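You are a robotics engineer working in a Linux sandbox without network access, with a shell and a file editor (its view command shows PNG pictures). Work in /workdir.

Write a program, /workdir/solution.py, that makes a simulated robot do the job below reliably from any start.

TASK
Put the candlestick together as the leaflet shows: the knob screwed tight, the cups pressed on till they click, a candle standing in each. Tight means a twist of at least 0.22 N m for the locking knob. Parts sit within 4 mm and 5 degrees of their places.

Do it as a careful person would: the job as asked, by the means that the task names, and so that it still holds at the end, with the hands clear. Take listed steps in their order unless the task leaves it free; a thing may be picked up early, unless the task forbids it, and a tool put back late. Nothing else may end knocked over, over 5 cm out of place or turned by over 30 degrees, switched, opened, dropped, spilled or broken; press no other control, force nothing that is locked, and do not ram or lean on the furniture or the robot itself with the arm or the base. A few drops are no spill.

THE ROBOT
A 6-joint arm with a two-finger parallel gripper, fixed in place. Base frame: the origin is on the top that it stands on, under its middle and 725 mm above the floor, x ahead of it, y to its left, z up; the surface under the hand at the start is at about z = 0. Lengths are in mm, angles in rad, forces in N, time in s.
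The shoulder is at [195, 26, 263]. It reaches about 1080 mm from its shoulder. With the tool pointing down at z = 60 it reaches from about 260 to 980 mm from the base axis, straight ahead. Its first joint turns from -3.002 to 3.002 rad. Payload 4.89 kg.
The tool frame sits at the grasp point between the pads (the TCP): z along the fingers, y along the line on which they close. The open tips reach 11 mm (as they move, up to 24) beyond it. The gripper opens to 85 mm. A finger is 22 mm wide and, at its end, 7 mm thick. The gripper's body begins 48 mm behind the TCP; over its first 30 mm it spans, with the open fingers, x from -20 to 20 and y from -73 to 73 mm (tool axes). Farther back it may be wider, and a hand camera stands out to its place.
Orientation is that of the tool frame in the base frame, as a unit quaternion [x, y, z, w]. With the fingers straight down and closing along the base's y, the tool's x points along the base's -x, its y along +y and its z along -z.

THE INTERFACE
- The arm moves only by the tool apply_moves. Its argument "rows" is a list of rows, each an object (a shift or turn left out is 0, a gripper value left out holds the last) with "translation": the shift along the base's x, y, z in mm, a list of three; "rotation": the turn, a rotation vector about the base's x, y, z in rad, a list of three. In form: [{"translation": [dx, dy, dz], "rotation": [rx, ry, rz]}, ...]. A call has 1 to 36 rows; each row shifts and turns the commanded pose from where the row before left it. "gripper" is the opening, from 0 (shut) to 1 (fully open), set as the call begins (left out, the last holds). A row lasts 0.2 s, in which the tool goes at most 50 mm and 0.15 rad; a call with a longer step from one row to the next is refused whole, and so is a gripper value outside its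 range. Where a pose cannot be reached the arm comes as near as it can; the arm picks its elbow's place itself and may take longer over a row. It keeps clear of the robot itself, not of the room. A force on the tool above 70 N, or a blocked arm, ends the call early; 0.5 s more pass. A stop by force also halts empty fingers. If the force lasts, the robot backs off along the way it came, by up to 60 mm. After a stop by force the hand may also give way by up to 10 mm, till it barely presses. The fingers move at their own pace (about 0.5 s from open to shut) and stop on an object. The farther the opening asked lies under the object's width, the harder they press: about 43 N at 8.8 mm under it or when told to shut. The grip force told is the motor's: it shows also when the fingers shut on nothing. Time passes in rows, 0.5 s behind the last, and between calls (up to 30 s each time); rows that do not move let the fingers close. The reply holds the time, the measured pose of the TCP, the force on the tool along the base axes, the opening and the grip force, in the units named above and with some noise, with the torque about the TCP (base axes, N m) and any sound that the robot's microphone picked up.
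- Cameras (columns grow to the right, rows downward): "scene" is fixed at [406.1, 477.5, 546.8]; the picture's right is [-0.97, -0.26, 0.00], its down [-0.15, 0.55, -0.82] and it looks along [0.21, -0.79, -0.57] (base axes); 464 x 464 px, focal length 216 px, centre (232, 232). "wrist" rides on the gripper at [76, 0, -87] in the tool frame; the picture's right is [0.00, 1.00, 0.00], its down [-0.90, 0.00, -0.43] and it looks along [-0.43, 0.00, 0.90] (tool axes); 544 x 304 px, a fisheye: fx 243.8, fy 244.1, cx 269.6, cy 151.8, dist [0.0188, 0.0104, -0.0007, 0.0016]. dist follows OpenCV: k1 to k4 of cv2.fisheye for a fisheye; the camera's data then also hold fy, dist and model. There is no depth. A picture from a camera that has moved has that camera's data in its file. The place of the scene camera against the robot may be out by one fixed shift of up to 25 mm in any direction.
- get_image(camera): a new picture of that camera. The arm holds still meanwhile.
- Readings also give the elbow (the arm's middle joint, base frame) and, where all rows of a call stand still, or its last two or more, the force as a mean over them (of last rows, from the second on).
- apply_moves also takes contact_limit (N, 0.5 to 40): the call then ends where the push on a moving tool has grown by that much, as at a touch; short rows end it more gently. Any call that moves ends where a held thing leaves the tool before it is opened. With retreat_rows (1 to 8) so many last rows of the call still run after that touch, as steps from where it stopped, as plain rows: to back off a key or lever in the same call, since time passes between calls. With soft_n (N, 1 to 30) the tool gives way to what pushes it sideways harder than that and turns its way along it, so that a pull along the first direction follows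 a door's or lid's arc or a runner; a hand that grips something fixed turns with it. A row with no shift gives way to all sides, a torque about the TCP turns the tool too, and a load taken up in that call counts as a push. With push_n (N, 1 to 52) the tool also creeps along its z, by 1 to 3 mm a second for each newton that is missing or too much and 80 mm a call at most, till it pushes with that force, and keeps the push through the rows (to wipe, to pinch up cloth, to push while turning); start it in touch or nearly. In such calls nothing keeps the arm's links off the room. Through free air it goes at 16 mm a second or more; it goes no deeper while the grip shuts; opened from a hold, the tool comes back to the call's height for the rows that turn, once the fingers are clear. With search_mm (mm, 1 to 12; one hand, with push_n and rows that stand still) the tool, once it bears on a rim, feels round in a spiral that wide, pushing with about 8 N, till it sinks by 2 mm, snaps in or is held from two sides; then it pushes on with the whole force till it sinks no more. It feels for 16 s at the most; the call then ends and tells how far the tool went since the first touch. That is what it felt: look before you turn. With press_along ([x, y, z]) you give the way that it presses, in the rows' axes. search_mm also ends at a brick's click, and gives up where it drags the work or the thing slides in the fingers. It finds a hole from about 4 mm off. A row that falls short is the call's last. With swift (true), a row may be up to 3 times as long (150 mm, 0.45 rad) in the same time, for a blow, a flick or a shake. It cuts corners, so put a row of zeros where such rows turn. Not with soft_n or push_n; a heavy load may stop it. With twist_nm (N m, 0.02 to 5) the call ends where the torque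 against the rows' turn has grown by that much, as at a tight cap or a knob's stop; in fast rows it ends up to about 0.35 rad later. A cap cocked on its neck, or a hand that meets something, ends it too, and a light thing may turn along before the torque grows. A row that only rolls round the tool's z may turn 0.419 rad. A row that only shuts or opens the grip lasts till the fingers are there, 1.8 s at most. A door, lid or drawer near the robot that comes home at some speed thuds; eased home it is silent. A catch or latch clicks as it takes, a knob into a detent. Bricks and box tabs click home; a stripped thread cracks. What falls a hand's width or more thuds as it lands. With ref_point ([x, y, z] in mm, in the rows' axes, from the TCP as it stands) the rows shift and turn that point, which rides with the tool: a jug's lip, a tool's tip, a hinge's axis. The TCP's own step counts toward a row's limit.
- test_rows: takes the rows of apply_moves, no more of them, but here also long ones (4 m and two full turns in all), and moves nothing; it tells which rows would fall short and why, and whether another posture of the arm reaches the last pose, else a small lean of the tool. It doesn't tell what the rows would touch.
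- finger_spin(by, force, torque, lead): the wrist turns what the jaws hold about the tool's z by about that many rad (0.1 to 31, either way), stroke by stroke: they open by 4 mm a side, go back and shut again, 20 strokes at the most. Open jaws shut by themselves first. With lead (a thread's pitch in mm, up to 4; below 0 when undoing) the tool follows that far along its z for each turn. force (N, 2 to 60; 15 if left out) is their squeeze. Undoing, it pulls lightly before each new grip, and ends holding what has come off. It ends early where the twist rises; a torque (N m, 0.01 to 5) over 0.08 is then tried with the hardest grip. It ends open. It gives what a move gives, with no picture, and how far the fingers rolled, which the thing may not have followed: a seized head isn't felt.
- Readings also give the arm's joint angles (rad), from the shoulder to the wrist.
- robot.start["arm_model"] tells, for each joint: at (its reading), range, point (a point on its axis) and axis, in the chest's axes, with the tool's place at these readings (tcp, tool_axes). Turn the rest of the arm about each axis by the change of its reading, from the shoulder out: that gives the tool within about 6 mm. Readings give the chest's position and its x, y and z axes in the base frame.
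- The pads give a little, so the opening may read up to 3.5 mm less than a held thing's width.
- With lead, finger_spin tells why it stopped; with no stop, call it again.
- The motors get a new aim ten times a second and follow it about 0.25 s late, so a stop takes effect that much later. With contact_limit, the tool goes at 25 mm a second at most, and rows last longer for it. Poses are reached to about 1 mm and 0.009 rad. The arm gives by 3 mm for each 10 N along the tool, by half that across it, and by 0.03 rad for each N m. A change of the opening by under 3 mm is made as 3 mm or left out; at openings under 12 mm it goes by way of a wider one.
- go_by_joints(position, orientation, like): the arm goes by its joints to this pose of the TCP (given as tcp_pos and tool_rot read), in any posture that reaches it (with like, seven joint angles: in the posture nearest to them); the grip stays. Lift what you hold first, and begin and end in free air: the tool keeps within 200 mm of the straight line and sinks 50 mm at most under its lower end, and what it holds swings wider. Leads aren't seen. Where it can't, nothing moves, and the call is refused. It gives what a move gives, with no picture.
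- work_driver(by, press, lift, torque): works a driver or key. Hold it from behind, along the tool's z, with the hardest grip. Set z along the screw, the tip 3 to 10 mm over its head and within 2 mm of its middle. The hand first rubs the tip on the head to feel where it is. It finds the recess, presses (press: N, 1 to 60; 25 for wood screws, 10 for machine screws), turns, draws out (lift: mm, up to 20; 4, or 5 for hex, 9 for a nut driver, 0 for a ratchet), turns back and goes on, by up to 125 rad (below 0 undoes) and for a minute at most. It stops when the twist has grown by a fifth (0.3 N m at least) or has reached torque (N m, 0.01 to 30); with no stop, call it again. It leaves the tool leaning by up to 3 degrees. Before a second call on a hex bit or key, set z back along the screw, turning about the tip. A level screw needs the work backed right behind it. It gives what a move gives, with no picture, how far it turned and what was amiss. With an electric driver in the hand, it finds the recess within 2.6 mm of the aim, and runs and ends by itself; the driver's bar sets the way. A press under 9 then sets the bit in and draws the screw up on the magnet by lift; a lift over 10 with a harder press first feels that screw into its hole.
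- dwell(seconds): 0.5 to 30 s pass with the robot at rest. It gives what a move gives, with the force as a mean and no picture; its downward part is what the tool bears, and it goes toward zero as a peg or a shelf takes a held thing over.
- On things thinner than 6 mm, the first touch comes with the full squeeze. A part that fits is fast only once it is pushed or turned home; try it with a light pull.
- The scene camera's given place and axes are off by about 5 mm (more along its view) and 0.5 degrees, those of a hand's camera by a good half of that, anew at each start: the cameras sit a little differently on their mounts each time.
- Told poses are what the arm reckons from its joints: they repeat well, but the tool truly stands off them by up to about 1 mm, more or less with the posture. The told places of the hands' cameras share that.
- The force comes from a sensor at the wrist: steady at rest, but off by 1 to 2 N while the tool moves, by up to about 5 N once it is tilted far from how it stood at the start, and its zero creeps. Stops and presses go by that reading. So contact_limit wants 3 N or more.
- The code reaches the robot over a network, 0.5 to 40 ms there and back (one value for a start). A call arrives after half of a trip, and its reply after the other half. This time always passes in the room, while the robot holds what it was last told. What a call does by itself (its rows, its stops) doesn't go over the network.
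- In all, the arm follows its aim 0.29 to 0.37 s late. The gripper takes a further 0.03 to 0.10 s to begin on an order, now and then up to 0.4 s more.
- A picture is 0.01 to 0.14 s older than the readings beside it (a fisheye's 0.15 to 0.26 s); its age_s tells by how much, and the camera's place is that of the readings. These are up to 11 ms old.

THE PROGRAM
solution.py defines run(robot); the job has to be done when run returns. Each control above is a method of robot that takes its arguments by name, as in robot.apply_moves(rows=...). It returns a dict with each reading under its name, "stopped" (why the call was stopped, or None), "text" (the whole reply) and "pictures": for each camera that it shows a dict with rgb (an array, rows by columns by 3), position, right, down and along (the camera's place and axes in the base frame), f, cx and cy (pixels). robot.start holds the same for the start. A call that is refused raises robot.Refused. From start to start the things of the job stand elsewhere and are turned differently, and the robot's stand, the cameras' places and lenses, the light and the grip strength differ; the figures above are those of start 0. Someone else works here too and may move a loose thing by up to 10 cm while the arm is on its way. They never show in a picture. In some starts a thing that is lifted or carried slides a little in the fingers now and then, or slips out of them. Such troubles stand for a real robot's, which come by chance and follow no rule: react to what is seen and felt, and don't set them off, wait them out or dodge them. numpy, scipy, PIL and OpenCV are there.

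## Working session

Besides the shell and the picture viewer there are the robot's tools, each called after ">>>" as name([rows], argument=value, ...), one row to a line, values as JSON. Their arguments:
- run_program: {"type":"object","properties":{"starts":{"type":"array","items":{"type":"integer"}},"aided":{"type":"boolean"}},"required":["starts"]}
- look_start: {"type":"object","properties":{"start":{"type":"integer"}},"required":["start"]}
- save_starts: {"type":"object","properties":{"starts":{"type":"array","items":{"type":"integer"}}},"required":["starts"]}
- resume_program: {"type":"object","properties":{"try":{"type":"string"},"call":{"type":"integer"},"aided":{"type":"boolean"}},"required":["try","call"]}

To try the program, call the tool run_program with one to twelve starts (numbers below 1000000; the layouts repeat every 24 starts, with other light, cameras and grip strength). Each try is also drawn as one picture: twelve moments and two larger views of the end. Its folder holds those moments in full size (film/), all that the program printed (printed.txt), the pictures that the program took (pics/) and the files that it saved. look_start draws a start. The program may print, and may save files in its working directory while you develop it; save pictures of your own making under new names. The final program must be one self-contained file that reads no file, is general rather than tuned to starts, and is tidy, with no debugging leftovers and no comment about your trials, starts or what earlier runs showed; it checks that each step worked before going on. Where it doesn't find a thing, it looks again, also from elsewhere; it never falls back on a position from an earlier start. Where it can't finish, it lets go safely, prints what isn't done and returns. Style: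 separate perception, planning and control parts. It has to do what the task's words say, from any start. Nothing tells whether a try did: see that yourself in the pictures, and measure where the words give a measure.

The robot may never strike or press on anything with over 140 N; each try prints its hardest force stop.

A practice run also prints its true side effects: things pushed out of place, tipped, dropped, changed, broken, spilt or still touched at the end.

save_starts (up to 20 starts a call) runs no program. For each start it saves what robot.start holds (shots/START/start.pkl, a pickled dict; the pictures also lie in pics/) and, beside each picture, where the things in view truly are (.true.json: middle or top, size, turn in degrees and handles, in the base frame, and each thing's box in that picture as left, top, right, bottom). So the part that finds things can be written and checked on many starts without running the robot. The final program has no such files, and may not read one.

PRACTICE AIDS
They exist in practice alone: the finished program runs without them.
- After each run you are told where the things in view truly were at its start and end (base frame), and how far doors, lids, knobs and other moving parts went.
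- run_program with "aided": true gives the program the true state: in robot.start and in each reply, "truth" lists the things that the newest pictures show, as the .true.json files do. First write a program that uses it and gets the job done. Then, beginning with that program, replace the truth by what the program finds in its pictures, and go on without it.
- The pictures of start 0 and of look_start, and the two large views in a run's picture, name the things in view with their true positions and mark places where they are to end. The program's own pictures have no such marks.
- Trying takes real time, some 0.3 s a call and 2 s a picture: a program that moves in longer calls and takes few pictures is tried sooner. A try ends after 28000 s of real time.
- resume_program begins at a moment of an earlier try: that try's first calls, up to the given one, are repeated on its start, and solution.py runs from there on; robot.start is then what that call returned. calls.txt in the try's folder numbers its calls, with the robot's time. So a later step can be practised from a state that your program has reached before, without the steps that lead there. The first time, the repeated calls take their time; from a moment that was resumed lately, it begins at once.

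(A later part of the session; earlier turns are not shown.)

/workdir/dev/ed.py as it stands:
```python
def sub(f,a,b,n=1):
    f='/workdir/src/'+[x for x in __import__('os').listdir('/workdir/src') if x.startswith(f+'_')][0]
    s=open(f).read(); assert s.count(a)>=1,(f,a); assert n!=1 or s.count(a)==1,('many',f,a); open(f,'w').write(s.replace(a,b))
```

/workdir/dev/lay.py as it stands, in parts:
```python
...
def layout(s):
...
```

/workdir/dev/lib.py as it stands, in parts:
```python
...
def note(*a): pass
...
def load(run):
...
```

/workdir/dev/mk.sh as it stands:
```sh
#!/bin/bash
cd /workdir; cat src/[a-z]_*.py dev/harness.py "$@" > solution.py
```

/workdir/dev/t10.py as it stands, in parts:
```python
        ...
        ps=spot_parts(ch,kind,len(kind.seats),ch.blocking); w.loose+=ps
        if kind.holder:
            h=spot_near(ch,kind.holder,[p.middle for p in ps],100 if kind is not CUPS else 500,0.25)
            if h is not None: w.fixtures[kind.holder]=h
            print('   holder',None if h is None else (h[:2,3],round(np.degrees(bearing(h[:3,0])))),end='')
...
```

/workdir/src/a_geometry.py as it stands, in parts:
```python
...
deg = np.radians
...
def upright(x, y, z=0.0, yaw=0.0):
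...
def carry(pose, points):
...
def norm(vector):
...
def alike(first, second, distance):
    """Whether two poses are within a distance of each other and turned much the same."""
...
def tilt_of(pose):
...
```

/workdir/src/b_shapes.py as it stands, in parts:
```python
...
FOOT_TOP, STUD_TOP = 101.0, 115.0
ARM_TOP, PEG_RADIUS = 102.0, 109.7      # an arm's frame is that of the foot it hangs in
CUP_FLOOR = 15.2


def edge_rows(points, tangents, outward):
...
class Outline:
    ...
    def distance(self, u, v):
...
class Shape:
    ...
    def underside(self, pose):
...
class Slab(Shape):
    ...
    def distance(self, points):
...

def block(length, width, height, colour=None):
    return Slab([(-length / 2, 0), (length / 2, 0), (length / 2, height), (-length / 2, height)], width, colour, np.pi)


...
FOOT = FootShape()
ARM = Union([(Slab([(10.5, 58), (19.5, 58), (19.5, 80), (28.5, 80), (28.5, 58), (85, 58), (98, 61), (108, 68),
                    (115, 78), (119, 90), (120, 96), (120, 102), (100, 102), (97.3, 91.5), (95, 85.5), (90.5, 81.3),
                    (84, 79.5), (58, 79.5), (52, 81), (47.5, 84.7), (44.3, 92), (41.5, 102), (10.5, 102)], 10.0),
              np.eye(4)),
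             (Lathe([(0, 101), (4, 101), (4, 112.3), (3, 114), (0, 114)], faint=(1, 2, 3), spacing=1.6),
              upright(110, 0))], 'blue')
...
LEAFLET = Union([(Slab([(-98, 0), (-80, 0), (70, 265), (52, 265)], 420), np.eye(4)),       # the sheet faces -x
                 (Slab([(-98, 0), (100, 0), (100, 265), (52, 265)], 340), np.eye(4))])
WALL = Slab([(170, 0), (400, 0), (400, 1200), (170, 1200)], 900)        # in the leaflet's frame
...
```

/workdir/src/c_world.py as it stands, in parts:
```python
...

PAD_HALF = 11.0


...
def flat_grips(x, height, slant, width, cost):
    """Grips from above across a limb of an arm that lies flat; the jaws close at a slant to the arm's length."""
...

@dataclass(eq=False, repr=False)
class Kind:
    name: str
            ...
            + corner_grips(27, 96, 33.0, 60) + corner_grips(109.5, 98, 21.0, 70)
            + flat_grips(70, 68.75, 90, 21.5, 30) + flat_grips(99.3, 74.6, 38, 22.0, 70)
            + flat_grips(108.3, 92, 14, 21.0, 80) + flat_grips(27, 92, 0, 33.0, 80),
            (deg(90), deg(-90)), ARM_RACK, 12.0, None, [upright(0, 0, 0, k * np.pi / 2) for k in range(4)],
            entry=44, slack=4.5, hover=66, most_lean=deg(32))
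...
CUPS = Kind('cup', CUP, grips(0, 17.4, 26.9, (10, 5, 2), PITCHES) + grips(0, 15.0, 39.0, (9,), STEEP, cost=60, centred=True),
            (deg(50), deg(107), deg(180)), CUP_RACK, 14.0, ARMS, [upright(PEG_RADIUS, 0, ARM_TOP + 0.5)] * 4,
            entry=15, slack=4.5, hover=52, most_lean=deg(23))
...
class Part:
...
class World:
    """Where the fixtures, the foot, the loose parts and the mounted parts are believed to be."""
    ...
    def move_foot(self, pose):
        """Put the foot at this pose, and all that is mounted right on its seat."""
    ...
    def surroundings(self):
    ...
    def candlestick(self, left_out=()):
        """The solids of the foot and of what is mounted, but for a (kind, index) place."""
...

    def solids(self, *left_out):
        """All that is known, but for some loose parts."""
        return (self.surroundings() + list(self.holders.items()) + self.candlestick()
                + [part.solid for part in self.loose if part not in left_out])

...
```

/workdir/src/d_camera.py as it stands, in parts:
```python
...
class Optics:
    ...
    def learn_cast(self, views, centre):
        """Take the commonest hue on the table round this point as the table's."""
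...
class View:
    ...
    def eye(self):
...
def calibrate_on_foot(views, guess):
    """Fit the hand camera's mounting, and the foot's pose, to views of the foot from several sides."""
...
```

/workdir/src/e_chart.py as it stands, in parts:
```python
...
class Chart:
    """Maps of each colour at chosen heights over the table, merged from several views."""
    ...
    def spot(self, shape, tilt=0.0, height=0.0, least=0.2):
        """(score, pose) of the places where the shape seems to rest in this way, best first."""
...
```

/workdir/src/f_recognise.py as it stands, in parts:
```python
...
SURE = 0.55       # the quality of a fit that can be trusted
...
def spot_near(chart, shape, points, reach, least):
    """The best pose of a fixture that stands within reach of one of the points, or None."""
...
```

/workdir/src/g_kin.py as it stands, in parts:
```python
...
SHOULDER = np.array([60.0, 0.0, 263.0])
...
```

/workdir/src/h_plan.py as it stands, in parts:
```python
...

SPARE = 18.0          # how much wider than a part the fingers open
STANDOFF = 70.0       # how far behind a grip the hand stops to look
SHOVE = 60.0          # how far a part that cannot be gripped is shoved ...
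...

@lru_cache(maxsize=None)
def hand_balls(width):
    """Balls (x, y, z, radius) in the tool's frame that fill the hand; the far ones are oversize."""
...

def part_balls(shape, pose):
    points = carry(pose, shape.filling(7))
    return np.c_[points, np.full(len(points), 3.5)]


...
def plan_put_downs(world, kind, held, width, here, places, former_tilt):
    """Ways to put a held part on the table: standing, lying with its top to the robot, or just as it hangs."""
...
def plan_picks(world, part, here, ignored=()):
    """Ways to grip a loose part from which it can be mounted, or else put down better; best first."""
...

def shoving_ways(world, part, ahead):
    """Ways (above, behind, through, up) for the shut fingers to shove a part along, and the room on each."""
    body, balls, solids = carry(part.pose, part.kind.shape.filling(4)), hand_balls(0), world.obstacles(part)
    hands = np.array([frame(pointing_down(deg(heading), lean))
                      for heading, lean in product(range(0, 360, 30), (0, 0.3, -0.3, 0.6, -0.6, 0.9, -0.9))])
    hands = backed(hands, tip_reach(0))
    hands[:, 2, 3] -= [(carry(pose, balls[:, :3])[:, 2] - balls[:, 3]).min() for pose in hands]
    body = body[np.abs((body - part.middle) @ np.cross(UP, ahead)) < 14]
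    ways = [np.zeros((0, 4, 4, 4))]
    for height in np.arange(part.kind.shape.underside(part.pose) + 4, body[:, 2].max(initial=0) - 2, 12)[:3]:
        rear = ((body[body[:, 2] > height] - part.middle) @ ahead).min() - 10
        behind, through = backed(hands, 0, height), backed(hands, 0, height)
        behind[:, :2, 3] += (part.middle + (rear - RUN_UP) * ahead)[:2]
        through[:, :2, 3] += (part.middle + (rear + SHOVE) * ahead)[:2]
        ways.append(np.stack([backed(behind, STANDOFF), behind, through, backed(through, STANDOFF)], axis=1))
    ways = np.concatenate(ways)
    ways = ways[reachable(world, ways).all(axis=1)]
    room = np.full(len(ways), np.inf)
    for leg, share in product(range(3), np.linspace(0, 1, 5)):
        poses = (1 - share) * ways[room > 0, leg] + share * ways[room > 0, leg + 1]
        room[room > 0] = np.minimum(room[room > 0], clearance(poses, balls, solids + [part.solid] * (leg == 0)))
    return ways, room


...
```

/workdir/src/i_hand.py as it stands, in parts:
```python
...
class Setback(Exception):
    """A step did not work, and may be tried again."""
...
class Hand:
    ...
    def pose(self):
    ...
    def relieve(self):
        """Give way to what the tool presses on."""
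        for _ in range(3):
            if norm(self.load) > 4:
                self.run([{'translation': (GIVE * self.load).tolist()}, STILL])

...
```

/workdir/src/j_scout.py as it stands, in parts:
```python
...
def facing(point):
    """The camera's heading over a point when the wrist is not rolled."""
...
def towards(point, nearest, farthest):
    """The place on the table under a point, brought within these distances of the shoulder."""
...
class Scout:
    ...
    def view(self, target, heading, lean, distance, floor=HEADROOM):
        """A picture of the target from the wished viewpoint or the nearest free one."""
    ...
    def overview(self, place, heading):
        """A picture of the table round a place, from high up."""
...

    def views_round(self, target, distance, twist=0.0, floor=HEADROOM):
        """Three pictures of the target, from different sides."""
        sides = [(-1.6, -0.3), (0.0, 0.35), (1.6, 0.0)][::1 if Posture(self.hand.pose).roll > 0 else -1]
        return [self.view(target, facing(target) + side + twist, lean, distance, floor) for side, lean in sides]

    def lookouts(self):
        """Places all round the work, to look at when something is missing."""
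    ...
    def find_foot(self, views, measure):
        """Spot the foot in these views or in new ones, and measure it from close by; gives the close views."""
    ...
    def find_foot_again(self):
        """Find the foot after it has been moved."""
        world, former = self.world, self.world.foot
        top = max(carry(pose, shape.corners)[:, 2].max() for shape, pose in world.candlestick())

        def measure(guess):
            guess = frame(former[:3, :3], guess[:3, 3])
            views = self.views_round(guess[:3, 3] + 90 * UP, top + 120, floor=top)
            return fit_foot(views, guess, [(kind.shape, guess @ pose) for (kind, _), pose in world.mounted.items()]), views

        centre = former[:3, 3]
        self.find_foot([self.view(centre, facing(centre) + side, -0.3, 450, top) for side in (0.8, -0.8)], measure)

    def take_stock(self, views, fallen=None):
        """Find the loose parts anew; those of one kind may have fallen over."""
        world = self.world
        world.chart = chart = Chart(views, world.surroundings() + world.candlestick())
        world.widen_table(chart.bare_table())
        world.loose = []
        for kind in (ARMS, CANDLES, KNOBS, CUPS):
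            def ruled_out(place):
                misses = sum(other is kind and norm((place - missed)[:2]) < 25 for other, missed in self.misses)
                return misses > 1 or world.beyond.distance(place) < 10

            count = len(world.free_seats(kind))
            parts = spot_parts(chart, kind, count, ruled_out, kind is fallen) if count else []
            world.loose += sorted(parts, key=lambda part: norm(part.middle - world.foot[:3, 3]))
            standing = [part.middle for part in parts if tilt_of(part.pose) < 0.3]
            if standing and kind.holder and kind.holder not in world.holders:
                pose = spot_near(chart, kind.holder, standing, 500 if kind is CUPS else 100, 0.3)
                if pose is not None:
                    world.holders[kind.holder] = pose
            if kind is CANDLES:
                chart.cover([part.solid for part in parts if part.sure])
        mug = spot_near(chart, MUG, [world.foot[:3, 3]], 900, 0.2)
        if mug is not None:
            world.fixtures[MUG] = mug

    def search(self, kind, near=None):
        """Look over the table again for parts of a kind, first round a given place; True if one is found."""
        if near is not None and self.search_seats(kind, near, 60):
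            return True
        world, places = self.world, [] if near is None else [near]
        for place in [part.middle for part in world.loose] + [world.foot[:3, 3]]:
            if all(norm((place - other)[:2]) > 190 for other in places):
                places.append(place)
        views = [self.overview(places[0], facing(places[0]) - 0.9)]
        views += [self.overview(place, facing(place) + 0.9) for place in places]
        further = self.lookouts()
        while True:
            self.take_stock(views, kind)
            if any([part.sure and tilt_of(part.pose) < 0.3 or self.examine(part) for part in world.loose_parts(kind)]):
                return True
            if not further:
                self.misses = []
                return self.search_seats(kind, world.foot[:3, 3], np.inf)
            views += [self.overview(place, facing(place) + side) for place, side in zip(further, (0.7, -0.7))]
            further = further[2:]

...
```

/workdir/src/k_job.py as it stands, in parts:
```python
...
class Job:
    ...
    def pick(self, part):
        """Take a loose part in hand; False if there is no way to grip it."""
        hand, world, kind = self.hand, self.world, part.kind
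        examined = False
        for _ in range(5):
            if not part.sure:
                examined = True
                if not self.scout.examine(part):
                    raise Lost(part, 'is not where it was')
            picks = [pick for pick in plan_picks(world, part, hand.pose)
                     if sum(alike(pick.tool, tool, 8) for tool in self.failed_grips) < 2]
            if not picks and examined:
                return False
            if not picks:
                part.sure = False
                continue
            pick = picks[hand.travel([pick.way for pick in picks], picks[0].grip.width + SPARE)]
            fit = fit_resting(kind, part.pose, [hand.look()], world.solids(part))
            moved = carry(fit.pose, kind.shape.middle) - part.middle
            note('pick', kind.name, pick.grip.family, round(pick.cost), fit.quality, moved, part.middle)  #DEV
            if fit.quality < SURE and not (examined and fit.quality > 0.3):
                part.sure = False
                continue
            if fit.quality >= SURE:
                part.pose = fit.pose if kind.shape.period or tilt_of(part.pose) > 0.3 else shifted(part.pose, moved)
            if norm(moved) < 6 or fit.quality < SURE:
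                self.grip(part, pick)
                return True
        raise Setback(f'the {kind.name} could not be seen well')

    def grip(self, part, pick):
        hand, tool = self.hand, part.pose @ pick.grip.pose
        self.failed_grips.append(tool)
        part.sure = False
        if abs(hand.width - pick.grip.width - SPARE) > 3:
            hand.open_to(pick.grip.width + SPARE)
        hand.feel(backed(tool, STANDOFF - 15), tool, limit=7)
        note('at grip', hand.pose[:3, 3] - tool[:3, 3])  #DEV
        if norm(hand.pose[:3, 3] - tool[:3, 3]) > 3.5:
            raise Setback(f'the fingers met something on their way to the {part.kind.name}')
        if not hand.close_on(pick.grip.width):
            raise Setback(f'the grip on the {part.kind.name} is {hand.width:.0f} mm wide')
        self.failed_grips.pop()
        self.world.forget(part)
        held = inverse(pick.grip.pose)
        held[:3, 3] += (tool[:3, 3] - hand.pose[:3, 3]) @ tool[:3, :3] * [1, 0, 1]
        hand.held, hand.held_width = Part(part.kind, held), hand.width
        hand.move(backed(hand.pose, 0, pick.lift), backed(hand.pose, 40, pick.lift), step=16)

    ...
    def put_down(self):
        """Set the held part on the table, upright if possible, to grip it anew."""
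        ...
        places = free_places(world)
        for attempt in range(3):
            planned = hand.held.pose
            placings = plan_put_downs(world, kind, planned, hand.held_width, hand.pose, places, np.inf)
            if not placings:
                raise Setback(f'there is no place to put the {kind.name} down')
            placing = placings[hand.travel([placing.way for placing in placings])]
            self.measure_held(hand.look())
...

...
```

```bash
cd /workdir/dev; python3 - <<'E'
from ed import sub
import re
s=open('/workdir/src/h_plan.py').read()
i=s.index('@lru_cache(maxsize=None)\ndef hand_balls'); j=s.index('def part_balls')
hb=s[i:j]; open('/workdir/src/h_plan.py','w').write(s[:i]+s[j:])
sub('b','def block(length',hb+'def block(length')
sub('h','''SPARE = 18.0          # how much wider than a part the fingers open
''','')
sub('c','''PAD_HALF = 11.0
''','''SPARE = 18.0          # how much wider than a part the fingers open
''')
sub('b','''CUP_FLOOR = 15.2
''','''CUP_FLOOR = 15.2
PAD_HALF = 11.0
''')
sub('c','''@dataclass(eq=False, repr=False)
class Kind:''','''def clear_of(shape, choice):
    """Those grips in which the fingers pass the part when open, and meet it only with their pads when shut."""
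    def gap(grip, opening):
        balls = hand_balls(round(opening))
        return (shape.distance(carry(grip.pose, balls[:, :3])) - balls[:, 3]).min()

    return [grip for grip in choice if gap(grip, grip.width + SPARE) > 1.8 and gap(grip, grip.width) > -3]


@dataclass(eq=False, repr=False)
class Kind:''')
sub('c','''            + flat_grips(70, 68.75, 90, 21.5, 30) + flat_grips(99.3, 74.6, 38, 22.0, 70)
            + flat_grips(108.3, 92, 14, 21.0, 80) + flat_grips(27, 92, 0, 33.0, 80),
''','''            + clear_of(ARM, flat_grips(70, 68.75, 90, 21.5, 30) + flat_grips(99.3, 74.6, 38, 22.0, 90)
                       + flat_grips(108.3, 92, 14, 21.0, 80) + flat_grips(27, 92, 0, 33.0, 80)),
''')
# put-down lookahead
sub('h','''def shoving_ways(world''','''def promising_first(world, kind, held, placings):
    """The placings on the table, led by one after which the part can be gripped to advantage."""
    tried = []
    for placing in placings:
        part = Part(kind, placing.tool @ held)
        if len(tried) < 14 and not any(alike(part.pose, pose, 30) for pose in tried):
            tried.append(part.pose)
            picks = plan_picks(world, part, placing.tool)
            if picks and picks[0].cost < (60 if tilt_of(part.pose) < 0.1 else 200):
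                return [placing] + placings
    return placings


def shoving_ways(world''')
sub('k','''            placings = plan_put_downs(world, kind, planned, hand.held_width, hand.pose, places, np.inf)
''','''            placings = plan_put_downs(world, kind, planned, hand.held_width, hand.pose, places, np.inf)
            placings = promising_first(world, kind, planned, placings)
''')
sub('k','''        for attempt in range(3):
            planned''','''        for _ in range(3):
            planned''')
sub('k','''            picks = [pick for pick in plan_picks(world, part, hand.pose)
                     if sum(alike(pick.tool, tool, 8) for tool in self.failed_grips) < 2]
''','''            picks = [pick for pick in plan_picks(world, part, hand.pose) if not self.has_failed(pick.tool)]
''')
sub('k','''    def grip(self, part, pick):''','''    def has_failed(self, tool):
        """Whether this very grip has failed twice, or grips at the same place four times."""
        near = [pose for pose in self.failed_grips if norm(pose[:3, 3] - tool[:3, 3]) < 10]
        return len(near) >= 4 or sum(alike(pose, tool, 10) for pose in near) >= 2

    def grip(self, part, pick):''')
E
python3 t35.py | head -12; sed -n '/def survey/,/def find_foot_again/p' ../src/j_scout.py
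```

```text
arm ((45, 20), 10.0) 18 open 9.0 9.0 shut -0.0 -0.0
arm ((55, 20), 10.0) 18 open 9.0 9.0 shut -0.0 -0.0
arm ((66, 20), 10.0) 18 open 9.0 9.0 shut -0.0 -0.0
arm ((28, 5), 35.0) 22 open 2.7 5.7 shut -2.1 -1.0
arm ((28, 2), 35.0) 22 open 3.8 6.2 shut -2.1 -0.4
arm ((27,), 33.0) 20 open 1.9 8.0 shut -2.8 -0.7
arm ((109.5,), 21.0) 20 open 1.9 7.9 shut -2.5 -0.6
arm ((70, 90), 21.5) 40 open 6.9 9.2 shut 0.0 0.2
arm ((99.3, 38), 22.0) 12 open 2.4 5.7 shut -1.1 -0.5
arm ((108.3, 14), 21.0) 40 open 1.3 9.9 shut -2.4 1.1
arm ((27, 0), 33.0) 12 open 3.6 9.6 shut -0.1 0.4
knob ((0, 11), 32.3) 408 open 8.7 8.7 shut -0.3 -0.3
    def survey(self):
        """Find the leaflet and the foot, calibrate the camera on the foot, and find the parts."""
        hand, world, given = self.hand, self.world, self.hand.robot.start
        scene = View(given['pictures']['scene'], Optics())
        first = [scene, View(given['pictures']['wrist'], hand.optics, given['grip_width'])]
        start = self.take_off()
        views = [self.first_look(start, side) for side in (0.75, -0.75)]
        hand.optics.learn_cast(views, towards(start, 0, 300))
        scene.optics.learn_cast([scene], towards(start, 0, 300))
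        if not self.place_leaflet(first + views):
            views += [self.first_look(start, side) for side in (-2.2, 2.2)]
            self.place_leaflet(first + views)
        world.widen_table(Chart(first + views, world.surroundings()).bare_table())
        views += self.find_foot(first + views, self.calibrate)
        chart = Chart(views, world.surroundings() + world.candlestick())
        racks = [carry(pose, kind.shape.middle) for kind in (CANDLES, ARMS)
                 for _, pose in chart.spot(kind.shape, height=kind.raised, least=0.1)[:1]]
        heading = bearing(racks[0] - racks[-1]) + np.pi / 2 if racks else facing(start)
        places = racks[:1] + [world.foot[:3, 3]] + racks[1:]
        views += [self.overview(place + 80 * unit((start - place) * [1, 1, 0]), heading) for place in places]
        self.place_leaflet(first + views)
        self.take_stock(views)

    def calibrate(self, guess):
        views = self.views_round(guess[:3, 3] + 90 * UP, 170)
        self.hand.optics.error = np.eye(4)
        return calibrate_on_foot(views, guess), views

    def find_foot(self, views, measure):
        """Spot the foot in these views or in new ones, and measure it from close by; gives the close views."""
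        world, tried = self.world, []
        for place in self.lookouts():
            spots = [pose for _, pose in Chart(views, world.surroundings()).spot(FOOT.plate, least=0.12)
                     if 200 < norm((pose[:3, 3] - SHOULDER)[:2]) < 850 and all(norm(pose[:3, 3] - p) > 15 for p in tried)]
            if spots:
                tried.append(spots[0][:3, 3])
                fit, close = measure(spots[0])
                note('foot', tried[-1], fit.quality, fit.pose[:3, 3], self.hand.optics.error[:3, 3])  #DEV
                if fit.quality > SURE:
                    world.move_foot(fit.pose)
                    return close
                views = views + close
            views = views + [self.overview(place, facing(place) + 0.8)]
        raise Setback('the foot was not found')

    def find_foot_again(self):
```

```bash
cd /workdir/dev; python3 - <<'E'
from ed import sub
sub('j','''            standing = [part.middle for part in parts if tilt_of(part.pose) < 0.3]
            if standing and kind.holder and kind.holder not in world.holders:
                pose = spot_near(chart, kind.holder, standing, 500 if kind is CUPS else 100, 0.3)
                if pose is not None:
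                    world.holders[kind.holder] = pose
''','''            if kind.holder:
                self.place_holder(kind, parts)
''')
sub('j','''    def search(self, kind, near=None):''','''    def place_holder(self, kind, parts):
        """Find the rack near its standing parts; once it is known, only parts that stand in it tell of it."""
        world = self.world
        telling = [part.middle for part in parts if tilt_of(part.pose) < 0.3
                   and (kind.holder not in world.holders or part.sure and kind.shape.underside(part.pose) > 8)]
        pose = spot_near(world.chart, kind.holder, telling, 500 if kind is CUPS else 100, 0.3) if telling else None
        if pose is not None:
            world.holders[kind.holder] = pose

    def search(self, kind, near=None):''')
sub('j','''        world, tried = self.world, []
        for place in self.lookouts():
            spots = [pose for _, pose in Chart(views, world.surroundings()).spot(FOOT.plate, least=0.12)
                     if 200 < norm((pose[:3, 3] - SHOULDER)[:2]) < 850 and all(norm(pose[:3, 3] - p) > 15 for p in tried)]
            if spots:
                tried.append(spots[0][:3, 3])
                fit, close = measure(spots[0])
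                note('foot', tried[-1], fit.quality, fit.pose[:3, 3], self.hand.optics.error[:3, 3])  #DEV
                if fit.quality > SURE:
                    world.move_foot(fit.pose)
                    return close
                views = views + close
            views = views + [self.overview(place, facing(place) + 0.8)]
        raise Setback('the foot was not found')
''','''        world, tried = self.world, []
        for lookout in self.lookouts():
            spots = [pose for _, pose in Chart(views, world.surroundings()).spot(FOOT.plate, least=0.2)
                     if 200 < norm((pose[:3, 3] - SHOULDER)[:2]) < 850
                     and sum(norm(pose[:3, 3] - place) < 15 for place in tried) < 2]
            if not spots:
                views = views + [self.overview(lookout, facing(lookout) + 0.8)]
                continue
            tried.append(spots[0][:3, 3])
            fit, close = measure(spots[0])
            note('foot', tried[-1], fit.quality, fit.pose[:3, 3], self.hand.optics.error[:3, 3])  #DEV
            if fit.quality > SURE:
                world.move_foot(fit.pose)
                return close
            views = self.views_over(tried[-1])      # it may have been moved since the older pictures
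        raise Setback('the foot was not found')
''')
sub('j','''        centre = former[:3, 3]
        self.find_foot([self.view(centre, facing(centre) + side, -0.3, 450, top) for side in (0.8, -0.8)], measure)
''','''        self.find_foot(self.views_over(former[:3, 3]), measure)
''')
sub('j','''    def views_round(self''','''    def views_over(self, place):
        """Two pictures of a place on the table, from above all that may stand there."""
        return [self.view(place, facing(place) + side, -0.3, 450, self.world.top()) for side in (0.8, -0.8)]

    def views_round(self''')
sub('j','''        world, former = self.world, self.world.foot
        top = max(carry(pose, shape.corners)[:, 2].max() for shape, pose in world.candlestick())
''','''        world, former, top = self.world, self.world.foot, self.world.top()
''')
sub('c','''    def solids(self, *left_out):''','''    def top(self):
        """The height of the candlestick as it is by now."""
        return max((carry(pose, shape.corners)[:, 2].max() for shape, pose in self.candlestick()), default=STUD_TOP)

    def solids(self, *left_out):''')
sub('j','''        self.hand.optics.error = np.eye(4)
        return calibrate_on_foot(views, guess), views
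''','''        fit = calibrate_on_foot(views, guess)
        if fit.quality <= SURE:
            self.hand.optics.error = np.eye(4)
        return fit, views
''')
E
cat > t36.py <<'E'
from lib import *
import re
for D in sorted(glob.glob('/workdir/runs/02[568]_*')+glob.glob('/workdir/runs/031_*'))[int(sys.argv[1])::2]:
    run=os.path.basename(D); V,D=load(run); ks=[k for k in V if not isinstance(k,str)]
    w=World(); first=[V['s'],V['w']]; views=[V[k] for k in ks[:2]]
    start=towards(V[ks[0]].tool[:3,3],400,430)
    first[0].optics.learn_cast(first[:1], towards(start, 0, 300)); views[0].optics.learn_cast(views, towards(start, 0, 300))
    log=open(D+'/log.txt').read()
    m=re.findall(r'# leaflet \(\[(.*?)\] (.*?)\)',log)[0]; L=upright(*map(float,m[0].split()),0,deg(float(m[1])))
    w.fixtures.update({LEAFLET:L,WALL:L})
    print(run,[(round(a,2),p[:2,3].round().tolist()) for a,p in Chart(first+views,w.surroundings()).spot(FOOT.plate,least=0.1) if 200 < norm((p[:3, 3] - SHOULDER)[:2]) < 850][:3],flush=True)
E
export OMP_NUM_THREADS=1 OPENBLAS_NUM_THREADS=1; (python3 t36.py 0 > /tmp/a.txt 2>&1 &) ; python3 t36.py 1 > /tmp/b.txt 2>&1; sleep 3; cat /tmp/a.txt /tmp/b.txt
```

```text
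025_start141 [(0.34, [350.0, -350.0]), (0.18, [-350.0, -200.0]), (0.18, [-350.0, -170.0])]
025_start487 [(0.35, [325.0, -365.0]), (0.15, [595.0, 200.0])]
025_start510 [(0.41, [595.0, 140.0]), (0.13, [25.0, 420.0])]
025_start521 [(0.34, [220.0, -400.0]), (0.13, [600.0, 155.0])]
026_start219 [(0.36, [360.0, -385.0]), (0.1, [-350.0, -200.0])]
026_start223 [(0.36, [330.0, -370.0]), (0.16, [610.0, 195.0])]
026_start231 [(0.42, [550.0, -355.0]), (0.15, [-295.0, -440.0]), (0.11, [790.0, 310.0])]
026_start237 [(0.32, [350.0, -345.0]), (0.15, [-350.0, -205.0]), (0.14, [-350.0, -290.0])]
028_start240 [(0.43, [380.0, -150.0]), (0.18, [-350.0, -580.0]), (0.15, [360.0, 560.0])]
028_start242 [(0.41, [530.0, -295.0]), (0.14, [385.0, 320.0])]
028_start246 [(0.3, [595.0, 160.0])]
028_start250 [(0.37, [310.0, -175.0]), (0.15, [325.0, 595.0]), (0.12, [-175.0, -315.0])]
031_start287 [(0.42, [260.0, -400.0]), (0.16, [-260.0, -425.0]), (0.15, [660.0, 105.0])]
031_start303 [(0.42, [555.0, -355.0]), (0.12, [750.0, 390.0]), (0.11, [125.0, 510.0])]
031_start308 [(0.42, [600.0, -95.0]), (0.12, [655.0, 285.0]), (0.1, [205.0, 310.0])]
031_start314 [(0.42, [535.0, -295.0]), (0.11, [590.0, 270.0])]
025_start485 [(0.37, [295.0, -450.0]), (0.16, [620.0, 155.0])]
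025_start494 [(0.4, [150.0, -425.0]), (0.28, [-335.0, -475.0]), (0.13, [185.0, 255.0])]
025_start511 [(0.36, [330.0, -365.0]), (0.18, [-285.0, -460.0]), (0.16, [-350.0, -310.0])]
025_start533 [(0.4, [295.0, -450.0]), (0.25, [-335.0, -90.0]), (0.17, [610.0, 155.0])]
026_start221 [(0.35, [295.0, -450.0]), (0.14, [610.0, 140.0])]
026_start228 [(0.36, [195.0, -580.0]), (0.14, [255.0, -555.0]), (0.11, [785.0, -400.0])]
026_start232 [(0.36, [315.0, -260.0]), (0.14, [650.0, 245.0]), (0.12, [355.0, -300.0])]
026_start238 [(0.35, [615.0, -125.0])]
028_start241 [(0.12, [265.0, -585.0])]
028_start244 [(0.29, [290.0, -300.0]), (0.2, [-345.0, -215.0]), (0.17, [-350.0, -310.0])]
028_start249 [(0.46, [525.0, -35.0])]
028_start254 [(0.36, [145.0, -430.0]), (0.14, [610.0, 140.0])]
031_start293 [(0.35, [290.0, -445.0]), (0.18, [605.0, 155.0]), (0.15, [350.0, -435.0])]
031_start305 [(0.38, [215.0, -400.0]), (0.2, [590.0, 160.0]), (0.13, [155.0, -430.0])]
031_start311 [(0.36, [265.0, -400.0]), (0.21, [665.0, 95.0]), (0.16, [-255.0, -470.0])]
031_start319 [(0.36, [325.0, -365.0]), (0.12, [-245.0, -330.0]), (0.11, [600.0, 200.0])]
```

```bash
cd /workdir/dev; python3 - <<'E'
from ed import sub
sub('j','''        for lookout in self.lookouts():
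            spots = [pose for _, pose in Chart(views, world.surroundings()).spot(FOOT.plate, least=0.2)
''','''        for looks, lookout in enumerate(self.lookouts()):
            least = max(0.22 - 0.04 * looks, 0.1)
            spots = [pose for _, pose in Chart(views, world.surroundings()).spot(FOOT.plate, least=least)
''')
E
grep -h "# foot" ../runs/0[23]*/log.txt | awk '{print $6}' | sort | uniq -c | sort -k2 -n | tr '\n' ';'; grep -c "# foot" ../runs/0[23]*/log.txt | grep -v ":1$"; cd ..; dev/mk.sh; python3 -c "exec(open('solution.py').read())"
```

```text
      1 0.02;      1 0.03;      1 0.10;      1 0.48;      1 0.49;      1 0.77;      1 0.80;      1 0.82;      1 0.83;      1 0.89;      4 0.91;      7 0.92;     13 0.93;      5 0.94;      8 0.95;     14 0.96;      9 0.97;      1 0.98;../runs/020_start134/log.txt:2
../runs/020_start139/log.txt:2
../runs/020_start141/log.txt:0
../runs/028_start246/log.txt:4
../runs/029_start284/log.txt:2
../runs/031_start305/log.txt:3
../runs/031_start308/log.txt:2
../runs/031_start311/log.txt:4
```

>>> run_program(starts=[335,336,346,352,359,340,349,337])

```text
start 335: the program ran to its end; ended at 529 s after 285 calls; force stops 0; side effects: none; picture: runs/032_start335/film.png
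truly, at the start (base frame, mm): candlestick foot middle [265.0, -399.0, 57.0], turned 178.0 degrees; candlestick arm middle [432.0, -125.0, 40.0], turned -29.0 degrees; taper candle middle [391.0, -607.0, 54.0], turned -92.0 degrees; candlestick arm middle [411.0, -161.0, 40.0], turned -29.0 degrees; taper candle middle [389.0, -657.0, 54.0], turned -92.0 degrees; candlestick arm middle [390.0, -198.0, 40.0], turned -29.0 degrees; taper candle middle [387.0, -707.0, 54.0], turned -92.0 degrees; candlestick arm middle [370.0, -235.0, 40.0], turned -29.0 degrees; taper candle middle [386.0, -757.0, 54.0], turned -92.0 degrees; candle cup middle [197.0, -558.0, 18.0], turned 85.0 degrees; candle cup middle [198.0, -636.0, 18.0], turned 106.0 degrees; candle cup middle [177.0, -728.0, 18.0], turned -32.0 degrees; candle cup middle [435.0, -852.0, 18.0], turned -76.0 degrees; locking knob middle [299.0, -521.0, 20.0], turned -14.0 degrees; leaflet middle [569.0, -518.0, 133.0], turned -83.0 degrees; arm holder middle [400.0, -179.0, 11.0], turned -119.0 degrees
truly, at the end (base frame, mm): candlestick foot middle [265.0, -399.0, 57.0], turned 178.0 degrees; candlestick arm middle [267.0, -334.0, 86.0], turned 89.0 degrees; taper candle middle [263.0, -509.0, 165.0], turned -108.0 degrees; candlestick arm middle [200.0, -398.0, 86.0], turned 179.0 degrees; taper candle middle [156.0, -397.0, 166.0], turned -109.0 degrees; candlestick arm middle [329.0, -402.0, 85.0], turned -2.0 degrees; taper candle middle [374.0, -404.0, 165.0], turned -79.0 degrees; candlestick arm middle [263.0, -464.0, 85.0], turned -91.0 degrees; taper candle middle [268.0, -290.0, 166.0], turned -94.0 degrees; candle cup middle [262.0, -509.0, 120.0], turned 113.0 degrees; candle cup middle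 [156.0, -397.0, 120.0], turned 150.0 degrees; candle cup middle [374.0, -403.0, 120.0], turned 26.0 degrees; candle cup middle [268.0, -290.0, 120.0], turned -47.0 degrees; locking knob middle [265.0, -399.0, 122.0], turned -33.0 degrees
The candlestick is put together.

start 336: the program ran to its end; ended at 592 s after 311 calls; force stops 0; side effects: none; picture: runs/032_start336/film.png
truly, at the start (base frame, mm): candlestick foot middle [384.0, -146.0, 57.0], turned 83.0 degrees; candlestick arm middle [282.0, 136.0, 40.0], turned 55.0 degrees; taper candle middle [624.0, -105.0, 54.0], turned -22.0 degrees; candlestick arm middle [316.0, 112.0, 40.0], turned 55.0 degrees; taper candle middle [670.0, -124.0, 54.0], turned -22.0 degrees; candlestick arm middle [351.0, 88.0, 40.0], turned 55.0 degrees; taper candle middle [717.0, -143.0, 54.0], turned -22.0 degrees; candlestick arm middle [385.0, 63.0, 40.0], turned 55.0 degrees; taper candle middle [763.0, -162.0, 54.0], turned -22.0 degrees; candle cup middle [618.0, -3.0, 18.0], turned 161.0 degrees; candle cup middle [562.0, -307.0, 18.0], turned -136.0 degrees; candle cup middle [786.0, -326.0, 18.0], turned -59.0 degrees; candle cup middle [614.0, -366.0, 18.0], turned 138.0 degrees; locking knob middle [473.0, -273.0, 20.0], turned 139.0 degrees; cup holder middle [654.0, -279.0, 12.0], turned -45.0 degrees
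truly, at the end (base frame, mm): candlestick foot middle [383.0, -145.0, 57.0], turned 83.0 degrees; candlestick arm middle [319.0, -138.0, 86.0], turned 174.0 degrees; taper candle middle [369.0, -254.0, 166.0], turned -60.0 degrees; candlestick arm middle [375.0, -210.0, 86.0], turned -97.0 degrees; taper candle middle [492.0, -159.0, 165.0], turned -30.0 degrees; candlestick arm middle [392.0, -82.0, 86.0], turned 82.0 degrees; taper candle middle [398.0, -38.0, 165.0], turned -29.0 degrees; candlestick arm middle [447.0, -153.0, 86.0], turned -7.0 degrees; taper candle middle [275.0, -133.0, 165.0], turned -44.0 degrees; candle cup middle [399.0, -38.0, 120.0], turned -177.0 degrees; candle cup middle [369.0, -254.0, 120.0], turned -128.0 degrees; candle cup middle [275.0, -133.0, 120.0], turned -81.0 degrees; candle cup middle [492.0, -159.0, 120.0], turned -169.0 degrees; locking knob middle [383.0, -145.0, 122.0], turned -96.0 degrees; arm holder middle [333.0, 100.0, 11.0], turned -35.0 degrees
Setback: the candle is not where it was.
The candlestick is put together.

start 346: the program ran to its end; ended at 723 s after 352 calls; force stops 0; side effects: none; picture: runs/032_start346/film.png
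truly, at the start (base frame, mm): candlestick foot middle [310.0, -170.0, 57.0], turned -165.0 degrees; candlestick arm middle [348.0, 214.0, 40.0], turned 33.0 degrees; taper candle middle [675.0, -129.0, 54.0], turned -48.0 degrees; candlestick arm middle [371.0, 178.0, 40.0], turned 33.0 degrees; taper candle middle [709.0, -166.0, 54.0], turned -48.0 degrees; candlestick arm middle [394.0, 143.0, 40.0], turned 33.0 degrees; taper candle middle [742.0, -204.0, 54.0], turned -48.0 degrees; candlestick arm middle [416.0, 108.0, 40.0], turned 33.0 degrees; taper candle middle [776.0, -241.0, 54.0], turned -48.0 degrees; candle cup middle [719.0, -358.0, 19.0], turned 95.0 degrees; candle cup middle [624.0, -211.0, 17.0], turned -53.0 degrees; candle cup middle [557.0, -163.0, 18.0], turned 18.0 degrees; candle cup middle [751.0, -83.0, 18.0], turned -1.0 degrees; locking knob middle [253.0, 245.0, 20.0], turned -78.0 degrees; cup holder middle [624.0, -272.0, 12.0], turned -40.0 degrees; candle holder middle [725.0, -185.0, 14.0], turned -48.0 degrees
truly, at the end (base frame, mm): candlestick foot middle [309.0, -169.0, 57.0], turned -173.0 degrees; candlestick arm middle [303.0, -105.0, 86.0], turned 96.0 degrees; taper candle middle [418.0, -158.0, 165.0], turned -72.0 degrees; candlestick arm middle [245.0, -177.0, 86.0], turned -173.0 degrees; taper candle middle [322.0, -277.0, 166.0], turned -96.0 degrees; candlestick arm middle [317.0, -233.0, 86.0], turned -83.0 degrees; taper candle middle [201.0, -183.0, 165.0], turned -101.0 degrees; candlestick arm middle [373.0, -163.0, 86.0], turned 5.0 degrees; taper candle middle [298.0, -61.0, 165.0], turned 5.0 degrees; candle cup middle [201.0, -182.0, 120.0], turned -11.0 degrees; candle cup middle [322.0, -277.0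, 121.0], turned -110.0 degrees; candle cup middle [418.0, -159.0, 120.0], turned 174.0 degrees; candle cup middle [298.0, -61.0, 120.0], turned 65.0 degrees; locking knob middle [309.0, -169.0, 122.0], turned 146.0 degrees
The candlestick is put together.

start 352: the program ran to its end; ended at 544 s after 281 calls; force stops 0; side effects: none; picture: runs/032_start352/film.png
truly, at the start (base frame, mm): candlestick foot middle [312.0, -256.0, 57.0], turned -90.0 degrees; candlestick arm middle [413.0, 6.0, 40.0], turned 3.0 degrees; taper candle middle [407.0, -472.0, 54.0], turned -106.0 degrees; candlestick arm middle [415.0, -36.0, 40.0], turned 3.0 degrees; taper candle middle [394.0, -520.0, 54.0], turned -106.0 degrees; candlestick arm middle [417.0, -78.0, 40.0], turned 3.0 degrees; taper candle middle [380.0, -568.0, 54.0], turned -106.0 degrees; candlestick arm middle [419.0, -120.0, 40.0], turned 3.0 degrees; taper candle middle [366.0, -616.0, 54.0], turned -106.0 degrees; candle cup middle [226.0, -722.0, 18.0], turned 171.0 degrees; candle cup middle [214.0, -419.0, 18.0], turned -96.0 degrees; candle cup middle [446.0, -400.0, 18.0], turned 3.0 degrees; candle cup middle [149.0, -557.0, 18.0], turned -159.0 degrees; locking knob middle [154.0, -250.0, 20.0], turned -155.0 degrees; leaflet middle [616.0, -288.0, 133.0], turned -93.0 degrees; arm holder middle [416.0, -57.0, 11.0], turned -87.0 degrees
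truly, at the end (base frame, mm): candlestick foot middle [312.0, -255.0, 57.0], turned -91.0 degrees; candlestick arm middle [313.0, -191.0, 85.0], turned 89.0 degrees; taper candle middle [422.0, -256.0, 166.0], turned -91.0 degrees; candlestick arm middle [248.0, -254.0, 85.0], turned 180.0 degrees; taper candle middle [312.0, -364.0, 166.0], turned -106.0 degrees; candlestick arm middle [312.0, -320.0, 86.0], turned -90.0 degrees; taper candle middle [203.0, -255.0, 165.0], turned -121.0 degrees; candlestick arm middle [377.0, -256.0, 86.0], turned -1.0 degrees; taper candle middle [314.0, -146.0, 165.0], turned -31.0 degrees; candle cup middle [314.0, -146.0, 120.0], turned -39.0 degrees; candle cup middle [312.0, -364.0, 120.0], turned -111.0 degrees; candle cup middle [421.0, -256.0, 120.0], turned 78.0 degrees; candle cup middle [203.0, -254.0, 120.0], turned -173.0 degrees; locking knob middle [312.0, -255.0, 122.0], turned -92.0 degrees; arm holder middle [416.0, -57.0, 11.0], turned -87.0 degrees; cup holder middle [265.0, -560.0, 12.0], turned -90.0 degrees
The candlestick is put together.

start 359: the program ran to its end; ended at 483 s after 270 calls; force stops 0; side effects: none; picture: runs/032_start359/film.png
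truly, at the start (base frame, mm): candlestick foot middle [265.0, -399.0, 57.0], turned 178.0 degrees; candlestick arm middle [432.0, -125.0, 40.0], turned -29.0 degrees; taper candle middle [391.0, -607.0, 54.0], turned -92.0 degrees; candlestick arm middle [411.0, -161.0, 40.0], turned -29.0 degrees; taper candle middle [389.0, -657.0, 54.0], turned -92.0 degrees; candlestick arm middle [390.0, -198.0, 40.0], turned -29.0 degrees; taper candle middle [387.0, -707.0, 54.0], turned -92.0 degrees; candlestick arm middle [370.0, -235.0, 40.0], turned -29.0 degrees; taper candle middle [386.0, -757.0, 54.0], turned -92.0 degrees; candle cup middle [197.0, -558.0, 18.0], turned 85.0 degrees; candle cup middle [198.0, -636.0, 18.0], turned 106.0 degrees; candle cup middle [177.0, -728.0, 18.0], turned -32.0 degrees; candle cup middle [435.0, -852.0, 18.0], turned -76.0 degrees; locking knob middle [299.0, -521.0, 20.0], turned -14.0 degrees; leaflet middle [569.0, -518.0, 133.0], turned -83.0 degrees; arm holder middle [400.0, -179.0, 11.0], turned -119.0 degrees
truly, at the end (base frame, mm): candlestick foot middle [265.0, -399.0, 57.0], turned 178.0 degrees; candlestick arm middle [267.0, -334.0, 86.0], turned 89.0 degrees; taper candle middle [156.0, -398.0, 166.0], turned -109.0 degrees; candlestick arm middle [200.0, -398.0, 86.0], turned 179.0 degrees; taper candle middle [375.0, -404.0, 165.0], turned -79.0 degrees; candlestick arm middle [329.0, -402.0, 85.0], turned -2.0 degrees; taper candle middle [262.0, -510.0, 165.0], turned -94.0 degrees; candlestick arm middle [263.0, -464.0, 85.0], turned -92.0 degrees; taper candle middle [267.0, -290.0, 166.0], turned -94.0 degrees; candle cup middle [262.0, -509.0, 120.0], turned 112.0 degrees; candle cup middle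 [155.0, -397.0, 120.0], turned 150.0 degrees; candle cup middle [374.0, -403.0, 119.0], turned 26.0 degrees; candle cup middle [267.0, -290.0, 120.0], turned -48.0 degrees; locking knob middle [265.0, -399.0, 122.0], turned -32.0 degrees
The candlestick is put together.

start 340: the program ran to its end; ended at 181 s after 215 calls; force stops 0; side effects: cs arm0 is still touched; picture: runs/032_start340/film.png
truly, at the start (base frame, mm): candlestick foot middle [290.0, -300.0, 57.0], turned -165.0 degrees; candlestick arm middle [374.0, -16.0, 40.0], turned -18.0 degrees; taper candle middle [353.0, -458.0, 54.0], turned -90.0 degrees; candlestick arm middle [361.0, -55.0, 40.0], turned -18.0 degrees; taper candle middle [353.0, -508.0, 54.0], turned -90.0 degrees; candlestick arm middle [348.0, -95.0, 40.0], turned -18.0 degrees; taper candle middle [353.0, -558.0, 54.0], turned -90.0 degrees; candlestick arm middle [335.0, -135.0, 40.0], turned -18.0 degrees; taper candle middle [353.0, -608.0, 54.0], turned -90.0 degrees; candle cup middle [305.0, -480.0, 20.0], turned -90.0 degrees; candle cup middle [426.0, -664.0, 18.0], turned 67.0 degrees; candle cup middle [87.0, -360.0, 18.0], turned -96.0 degrees; candle cup middle [197.0, -726.0, 18.0], turned 78.0 degrees; locking knob middle [129.0, -449.0, 20.0], turned 153.0 degrees; leaflet middle [567.0, -375.0, 133.0], turned -90.0 degrees; arm holder middle [354.0, -75.0, 11.0], turned -108.0 degrees
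truly, at the end (base frame, mm): candlestick foot middle [290.0, -300.0, 57.0], turned -165.0 degrees; candlestick arm middle [374.0, -15.0, 261.0], turned -18.0 degrees; taper candle middle [353.0, -458.0, 54.0], turned -90.0 degrees; candlestick arm middle [227.0, -317.0, 85.0], turned -165.0 degrees; taper candle middle [353.0, -508.0, 54.0], turned -90.0 degrees; candlestick arm middle [353.0, -284.0, 85.0], turned 15.0 degrees; taper candle middle [353.0, -558.0, 54.0], turned -90.0 degrees; candlestick arm middle [308.0, -363.0, 85.0], turned -75.0 degrees; taper candle middle [353.0, -608.0, 54.0], turned -90.0 degrees; candle cup middle [305.0, -480.0, 20.0], turned -90.0 degrees; candle cup middle [426.0, -664.0, 18.0], turned 67.0 degrees; candle cup middle [87.0, -360.0, 18.0], turned -96.0 degrees; candle cup middle [197.0, -726.0, 18.0], turned 78.0 degrees; locking knob middle [129.0, -449.0, 20.0], turned 153.0 degrees; arm holder middle [354.0, -75.0, 11.0], turned -108.0 degrees; wax jug middle [598.0, 201.0, 60.0], turned 70.0 degrees
Setback: there is no free way for the arm.
Setback: there is no free way for the arm.
Setback: there is no free way for the arm.
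Setback: there is no free way for the arm.
Setback: there is no free way for the arm.
Setback: there is no free way for the arm.
Setback: there is no free way for the arm.
Setback: there is no free way for the arm.
Setback: there is no free way for the arm.
Setback: there is no free way for the arm.
Setback: there is no free way for the arm.
Setback: there is no free way for the arm.
Setback: there is no free way for the arm.
Setback: there is no free way for the arm.
Setback: there is no free way for the arm.
Setback: there is no free way for the arm.
Setback: there is no free way for the arm.
Stopped: too much went wrong with the arms.
Traceback (most recent call last):
  File "solution.py", line 2288, in run
    step()
    ~~~~^^
  File "solution.py", line 1960, in run
    self.mount_all(kind)
    ~~~~~~~~~~~~~~^^^^^^
  File "solution.py", line 1996, in mount_all
    raise Failure(f'too much went wrong with the {kind.name}s')
<run_path>.Failure: too much went wrong with the arms
Setback: there is no free way for the arm.
Setback: there is no free way for the arm.
Setback: there is no free way for the arm.
Stopped: the hand could not be taken clear.
Traceback (most recent call last):
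  File "solution.py", line 2288, in run
    step()
    ~~~~^^
  File "solution.py", line 2277, in finish
    self.persist(self.withdraw, 'the hand could not be taken clear')
    ~~~~~~~~~~~~^^^^^^^^^^^^^^^^^^^^^^^^^^^^^^^^^^^^^^^^^^^^^^^^^^^^
  File "solution.py", line 1981, in persist
    raise Failure(failure)
<run_path>.Failure: the hand could not be taken clear
Not mounted: 1 arm(s), 1 knob(s), 4 cup(s), 4 candle(s).

start 349: the program ran to its end; ended at 565 s after 306 calls; force stops 0; side effects: none; picture: runs/032_start349/film.png
truly, at the start (base frame, mm): candlestick foot middle [533.0, -2.0, 57.0], turned -56.0 degrees; candlestick arm middle [276.0, 201.0, 40.0], turned 19.0 degrees; taper candle middle [681.0, -180.0, 54.0], turned -20.0 degrees; candlestick arm middle [290.0, 161.0, 40.0], turned 19.0 degrees; taper candle middle [728.0, -197.0, 54.0], turned -20.0 degrees; candlestick arm middle [304.0, 121.0, 40.0], turned 19.0 degrees; taper candle middle [775.0, -214.0, 54.0], turned -20.0 degrees; candlestick arm middle [317.0, 81.0, 40.0], turned 19.0 degrees; taper candle middle [822.0, -232.0, 54.0], turned -20.0 degrees; candle cup middle [606.0, -336.0, 18.0], turned -52.0 degrees; candle cup middle [411.0, -192.0, 18.0], turned 155.0 degrees; candle cup middle [486.0, -218.0, 18.0], turned -100.0 degrees; candle cup middle [579.0, -149.0, 18.0], turned 92.0 degrees; locking knob middle [456.0, 199.0, 20.0], turned -121.0 degrees; leaflet middle [737.0, 139.0, 133.0], turned -44.0 degrees; wax jug middle [351.0, 564.0, 60.0], turned 115.0 degrees
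truly, at the end (base frame, mm): candlestick foot middle [533.0, -2.0, 57.0], turned -56.0 degrees; candlestick arm middle [480.0, -39.0, 86.0], turned -145.0 degrees; taper candle middle [595.0, -93.0, 165.0], turned -17.0 degrees; candlestick arm middle [497.0, 52.0, 86.0], turned 124.0 degrees; taper candle middle [625.0, 58.0, 165.0], turned -1.0 degrees; candlestick arm middle [569.0, -56.0, 86.0], turned -56.0 degrees; taper candle middle [473.0, 89.0, 166.0], turned -1.0 degrees; candlestick arm middle [587.0, 33.0, 85.0], turned 33.0 degrees; taper candle middle [444.0, -64.0, 166.0], turned -16.0 degrees; candle cup middle [472.0, 89.0, 120.0], turned 74.0 degrees; candle cup middle [624.0, 58.0, 120.0], turned -97.0 degrees; candle cup middle [594.0, -93.0, 120.0], turned -110.0 degrees; candle cup middle [443.0, -64.0, 120.0], turned 81.0 degrees; locking knob middle [533.0, -2.0, 122.0], turned -4.0 degrees; leaflet middle [737.0, 139.0, 133.0], turned -44.0 degrees; arm holder middle [297.0, 140.0, 11.0], turned -71.0 degrees
Setback: the arm does not sit right.
The candlestick is put together.

start 337: the program ran to its end; ended at 668 s after 362 calls; force stops 0; side effects: none; picture: runs/032_start337/film.png
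truly, at the start (base frame, mm): candlestick foot middle [267.0, -587.0, 57.0], turned -55.0 degrees; candlestick arm middle [240.0, -853.0, 40.0], turned 176.0 degrees; taper candle middle [176.0, -379.0, 54.0], turned 116.0 degrees; candlestick arm middle [243.0, -811.0, 40.0], turned 176.0 degrees; taper candle middle [153.0, -334.0, 54.0], turned 116.0 degrees; candlestick arm middle [246.0, -769.0, 40.0], turned 176.0 degrees; taper candle middle [131.0, -290.0, 54.0], turned 116.0 degrees; candlestick arm middle [249.0, -727.0, 40.0], turned 176.0 degrees; taper candle middle [109.0, -245.0, 54.0], turned 116.0 degrees; candle cup middle [321.0, -244.0, 18.0], turned -94.0 degrees; candle cup middle [167.0, -142.0, 18.0], turned -66.0 degrees; candle cup middle [378.0, -231.0, 18.0], turned 168.0 degrees; candle cup middle [390.0, -301.0, 18.0], turned -81.0 degrees; locking knob middle [108.0, -953.0, 20.0], turned 153.0 degrees; leaflet middle [-66.0, -514.0, 133.0], turned 90.0 degrees; candle holder middle [142.0, -312.0, 14.0], turned 116.0 degrees
truly, at the end (base frame, mm): candlestick foot middle [345.0, -576.0, 57.0], turned -55.0 degrees; candlestick arm middle [399.0, -540.0, 85.0], turned 34.0 degrees; taper candle middle [406.0, -666.0, 166.0], turned 137.0 degrees; candlestick arm middle [308.0, -523.0, 86.0], turned 124.0 degrees; taper candle middle [283.0, -486.0, 165.0], turned 136.0 degrees; candlestick arm middle [381.0, -629.0, 86.0], turned -55.0 degrees; taper candle middle [256.0, -639.0, 165.0], turned 136.0 degrees; candlestick arm middle [292.0, -613.0, 85.0], turned -145.0 degrees; taper candle middle [436.0, -515.0, 165.0], turned 151.0 degrees; candle cup middle [255.0, -639.0, 120.0], turned 17.0 degrees; candle cup middle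 [283.0, -486.0, 120.0], turned 29.0 degrees; candle cup middle [436.0, -515.0, 120.0], turned -158.0 degrees; candle cup middle [407.0, -666.0, 120.0], turned -76.0 degrees; locking knob middle [345.0, -576.0, 122.0], turned 179.0 degrees; arm holder middle [245.0, -791.0, 11.0], turned 86.0 degrees; cup holder middle [274.0, -332.0, 12.0], turned 99.0 degrees
Setback: the cup is not where it was.
The candlestick is put together.
```

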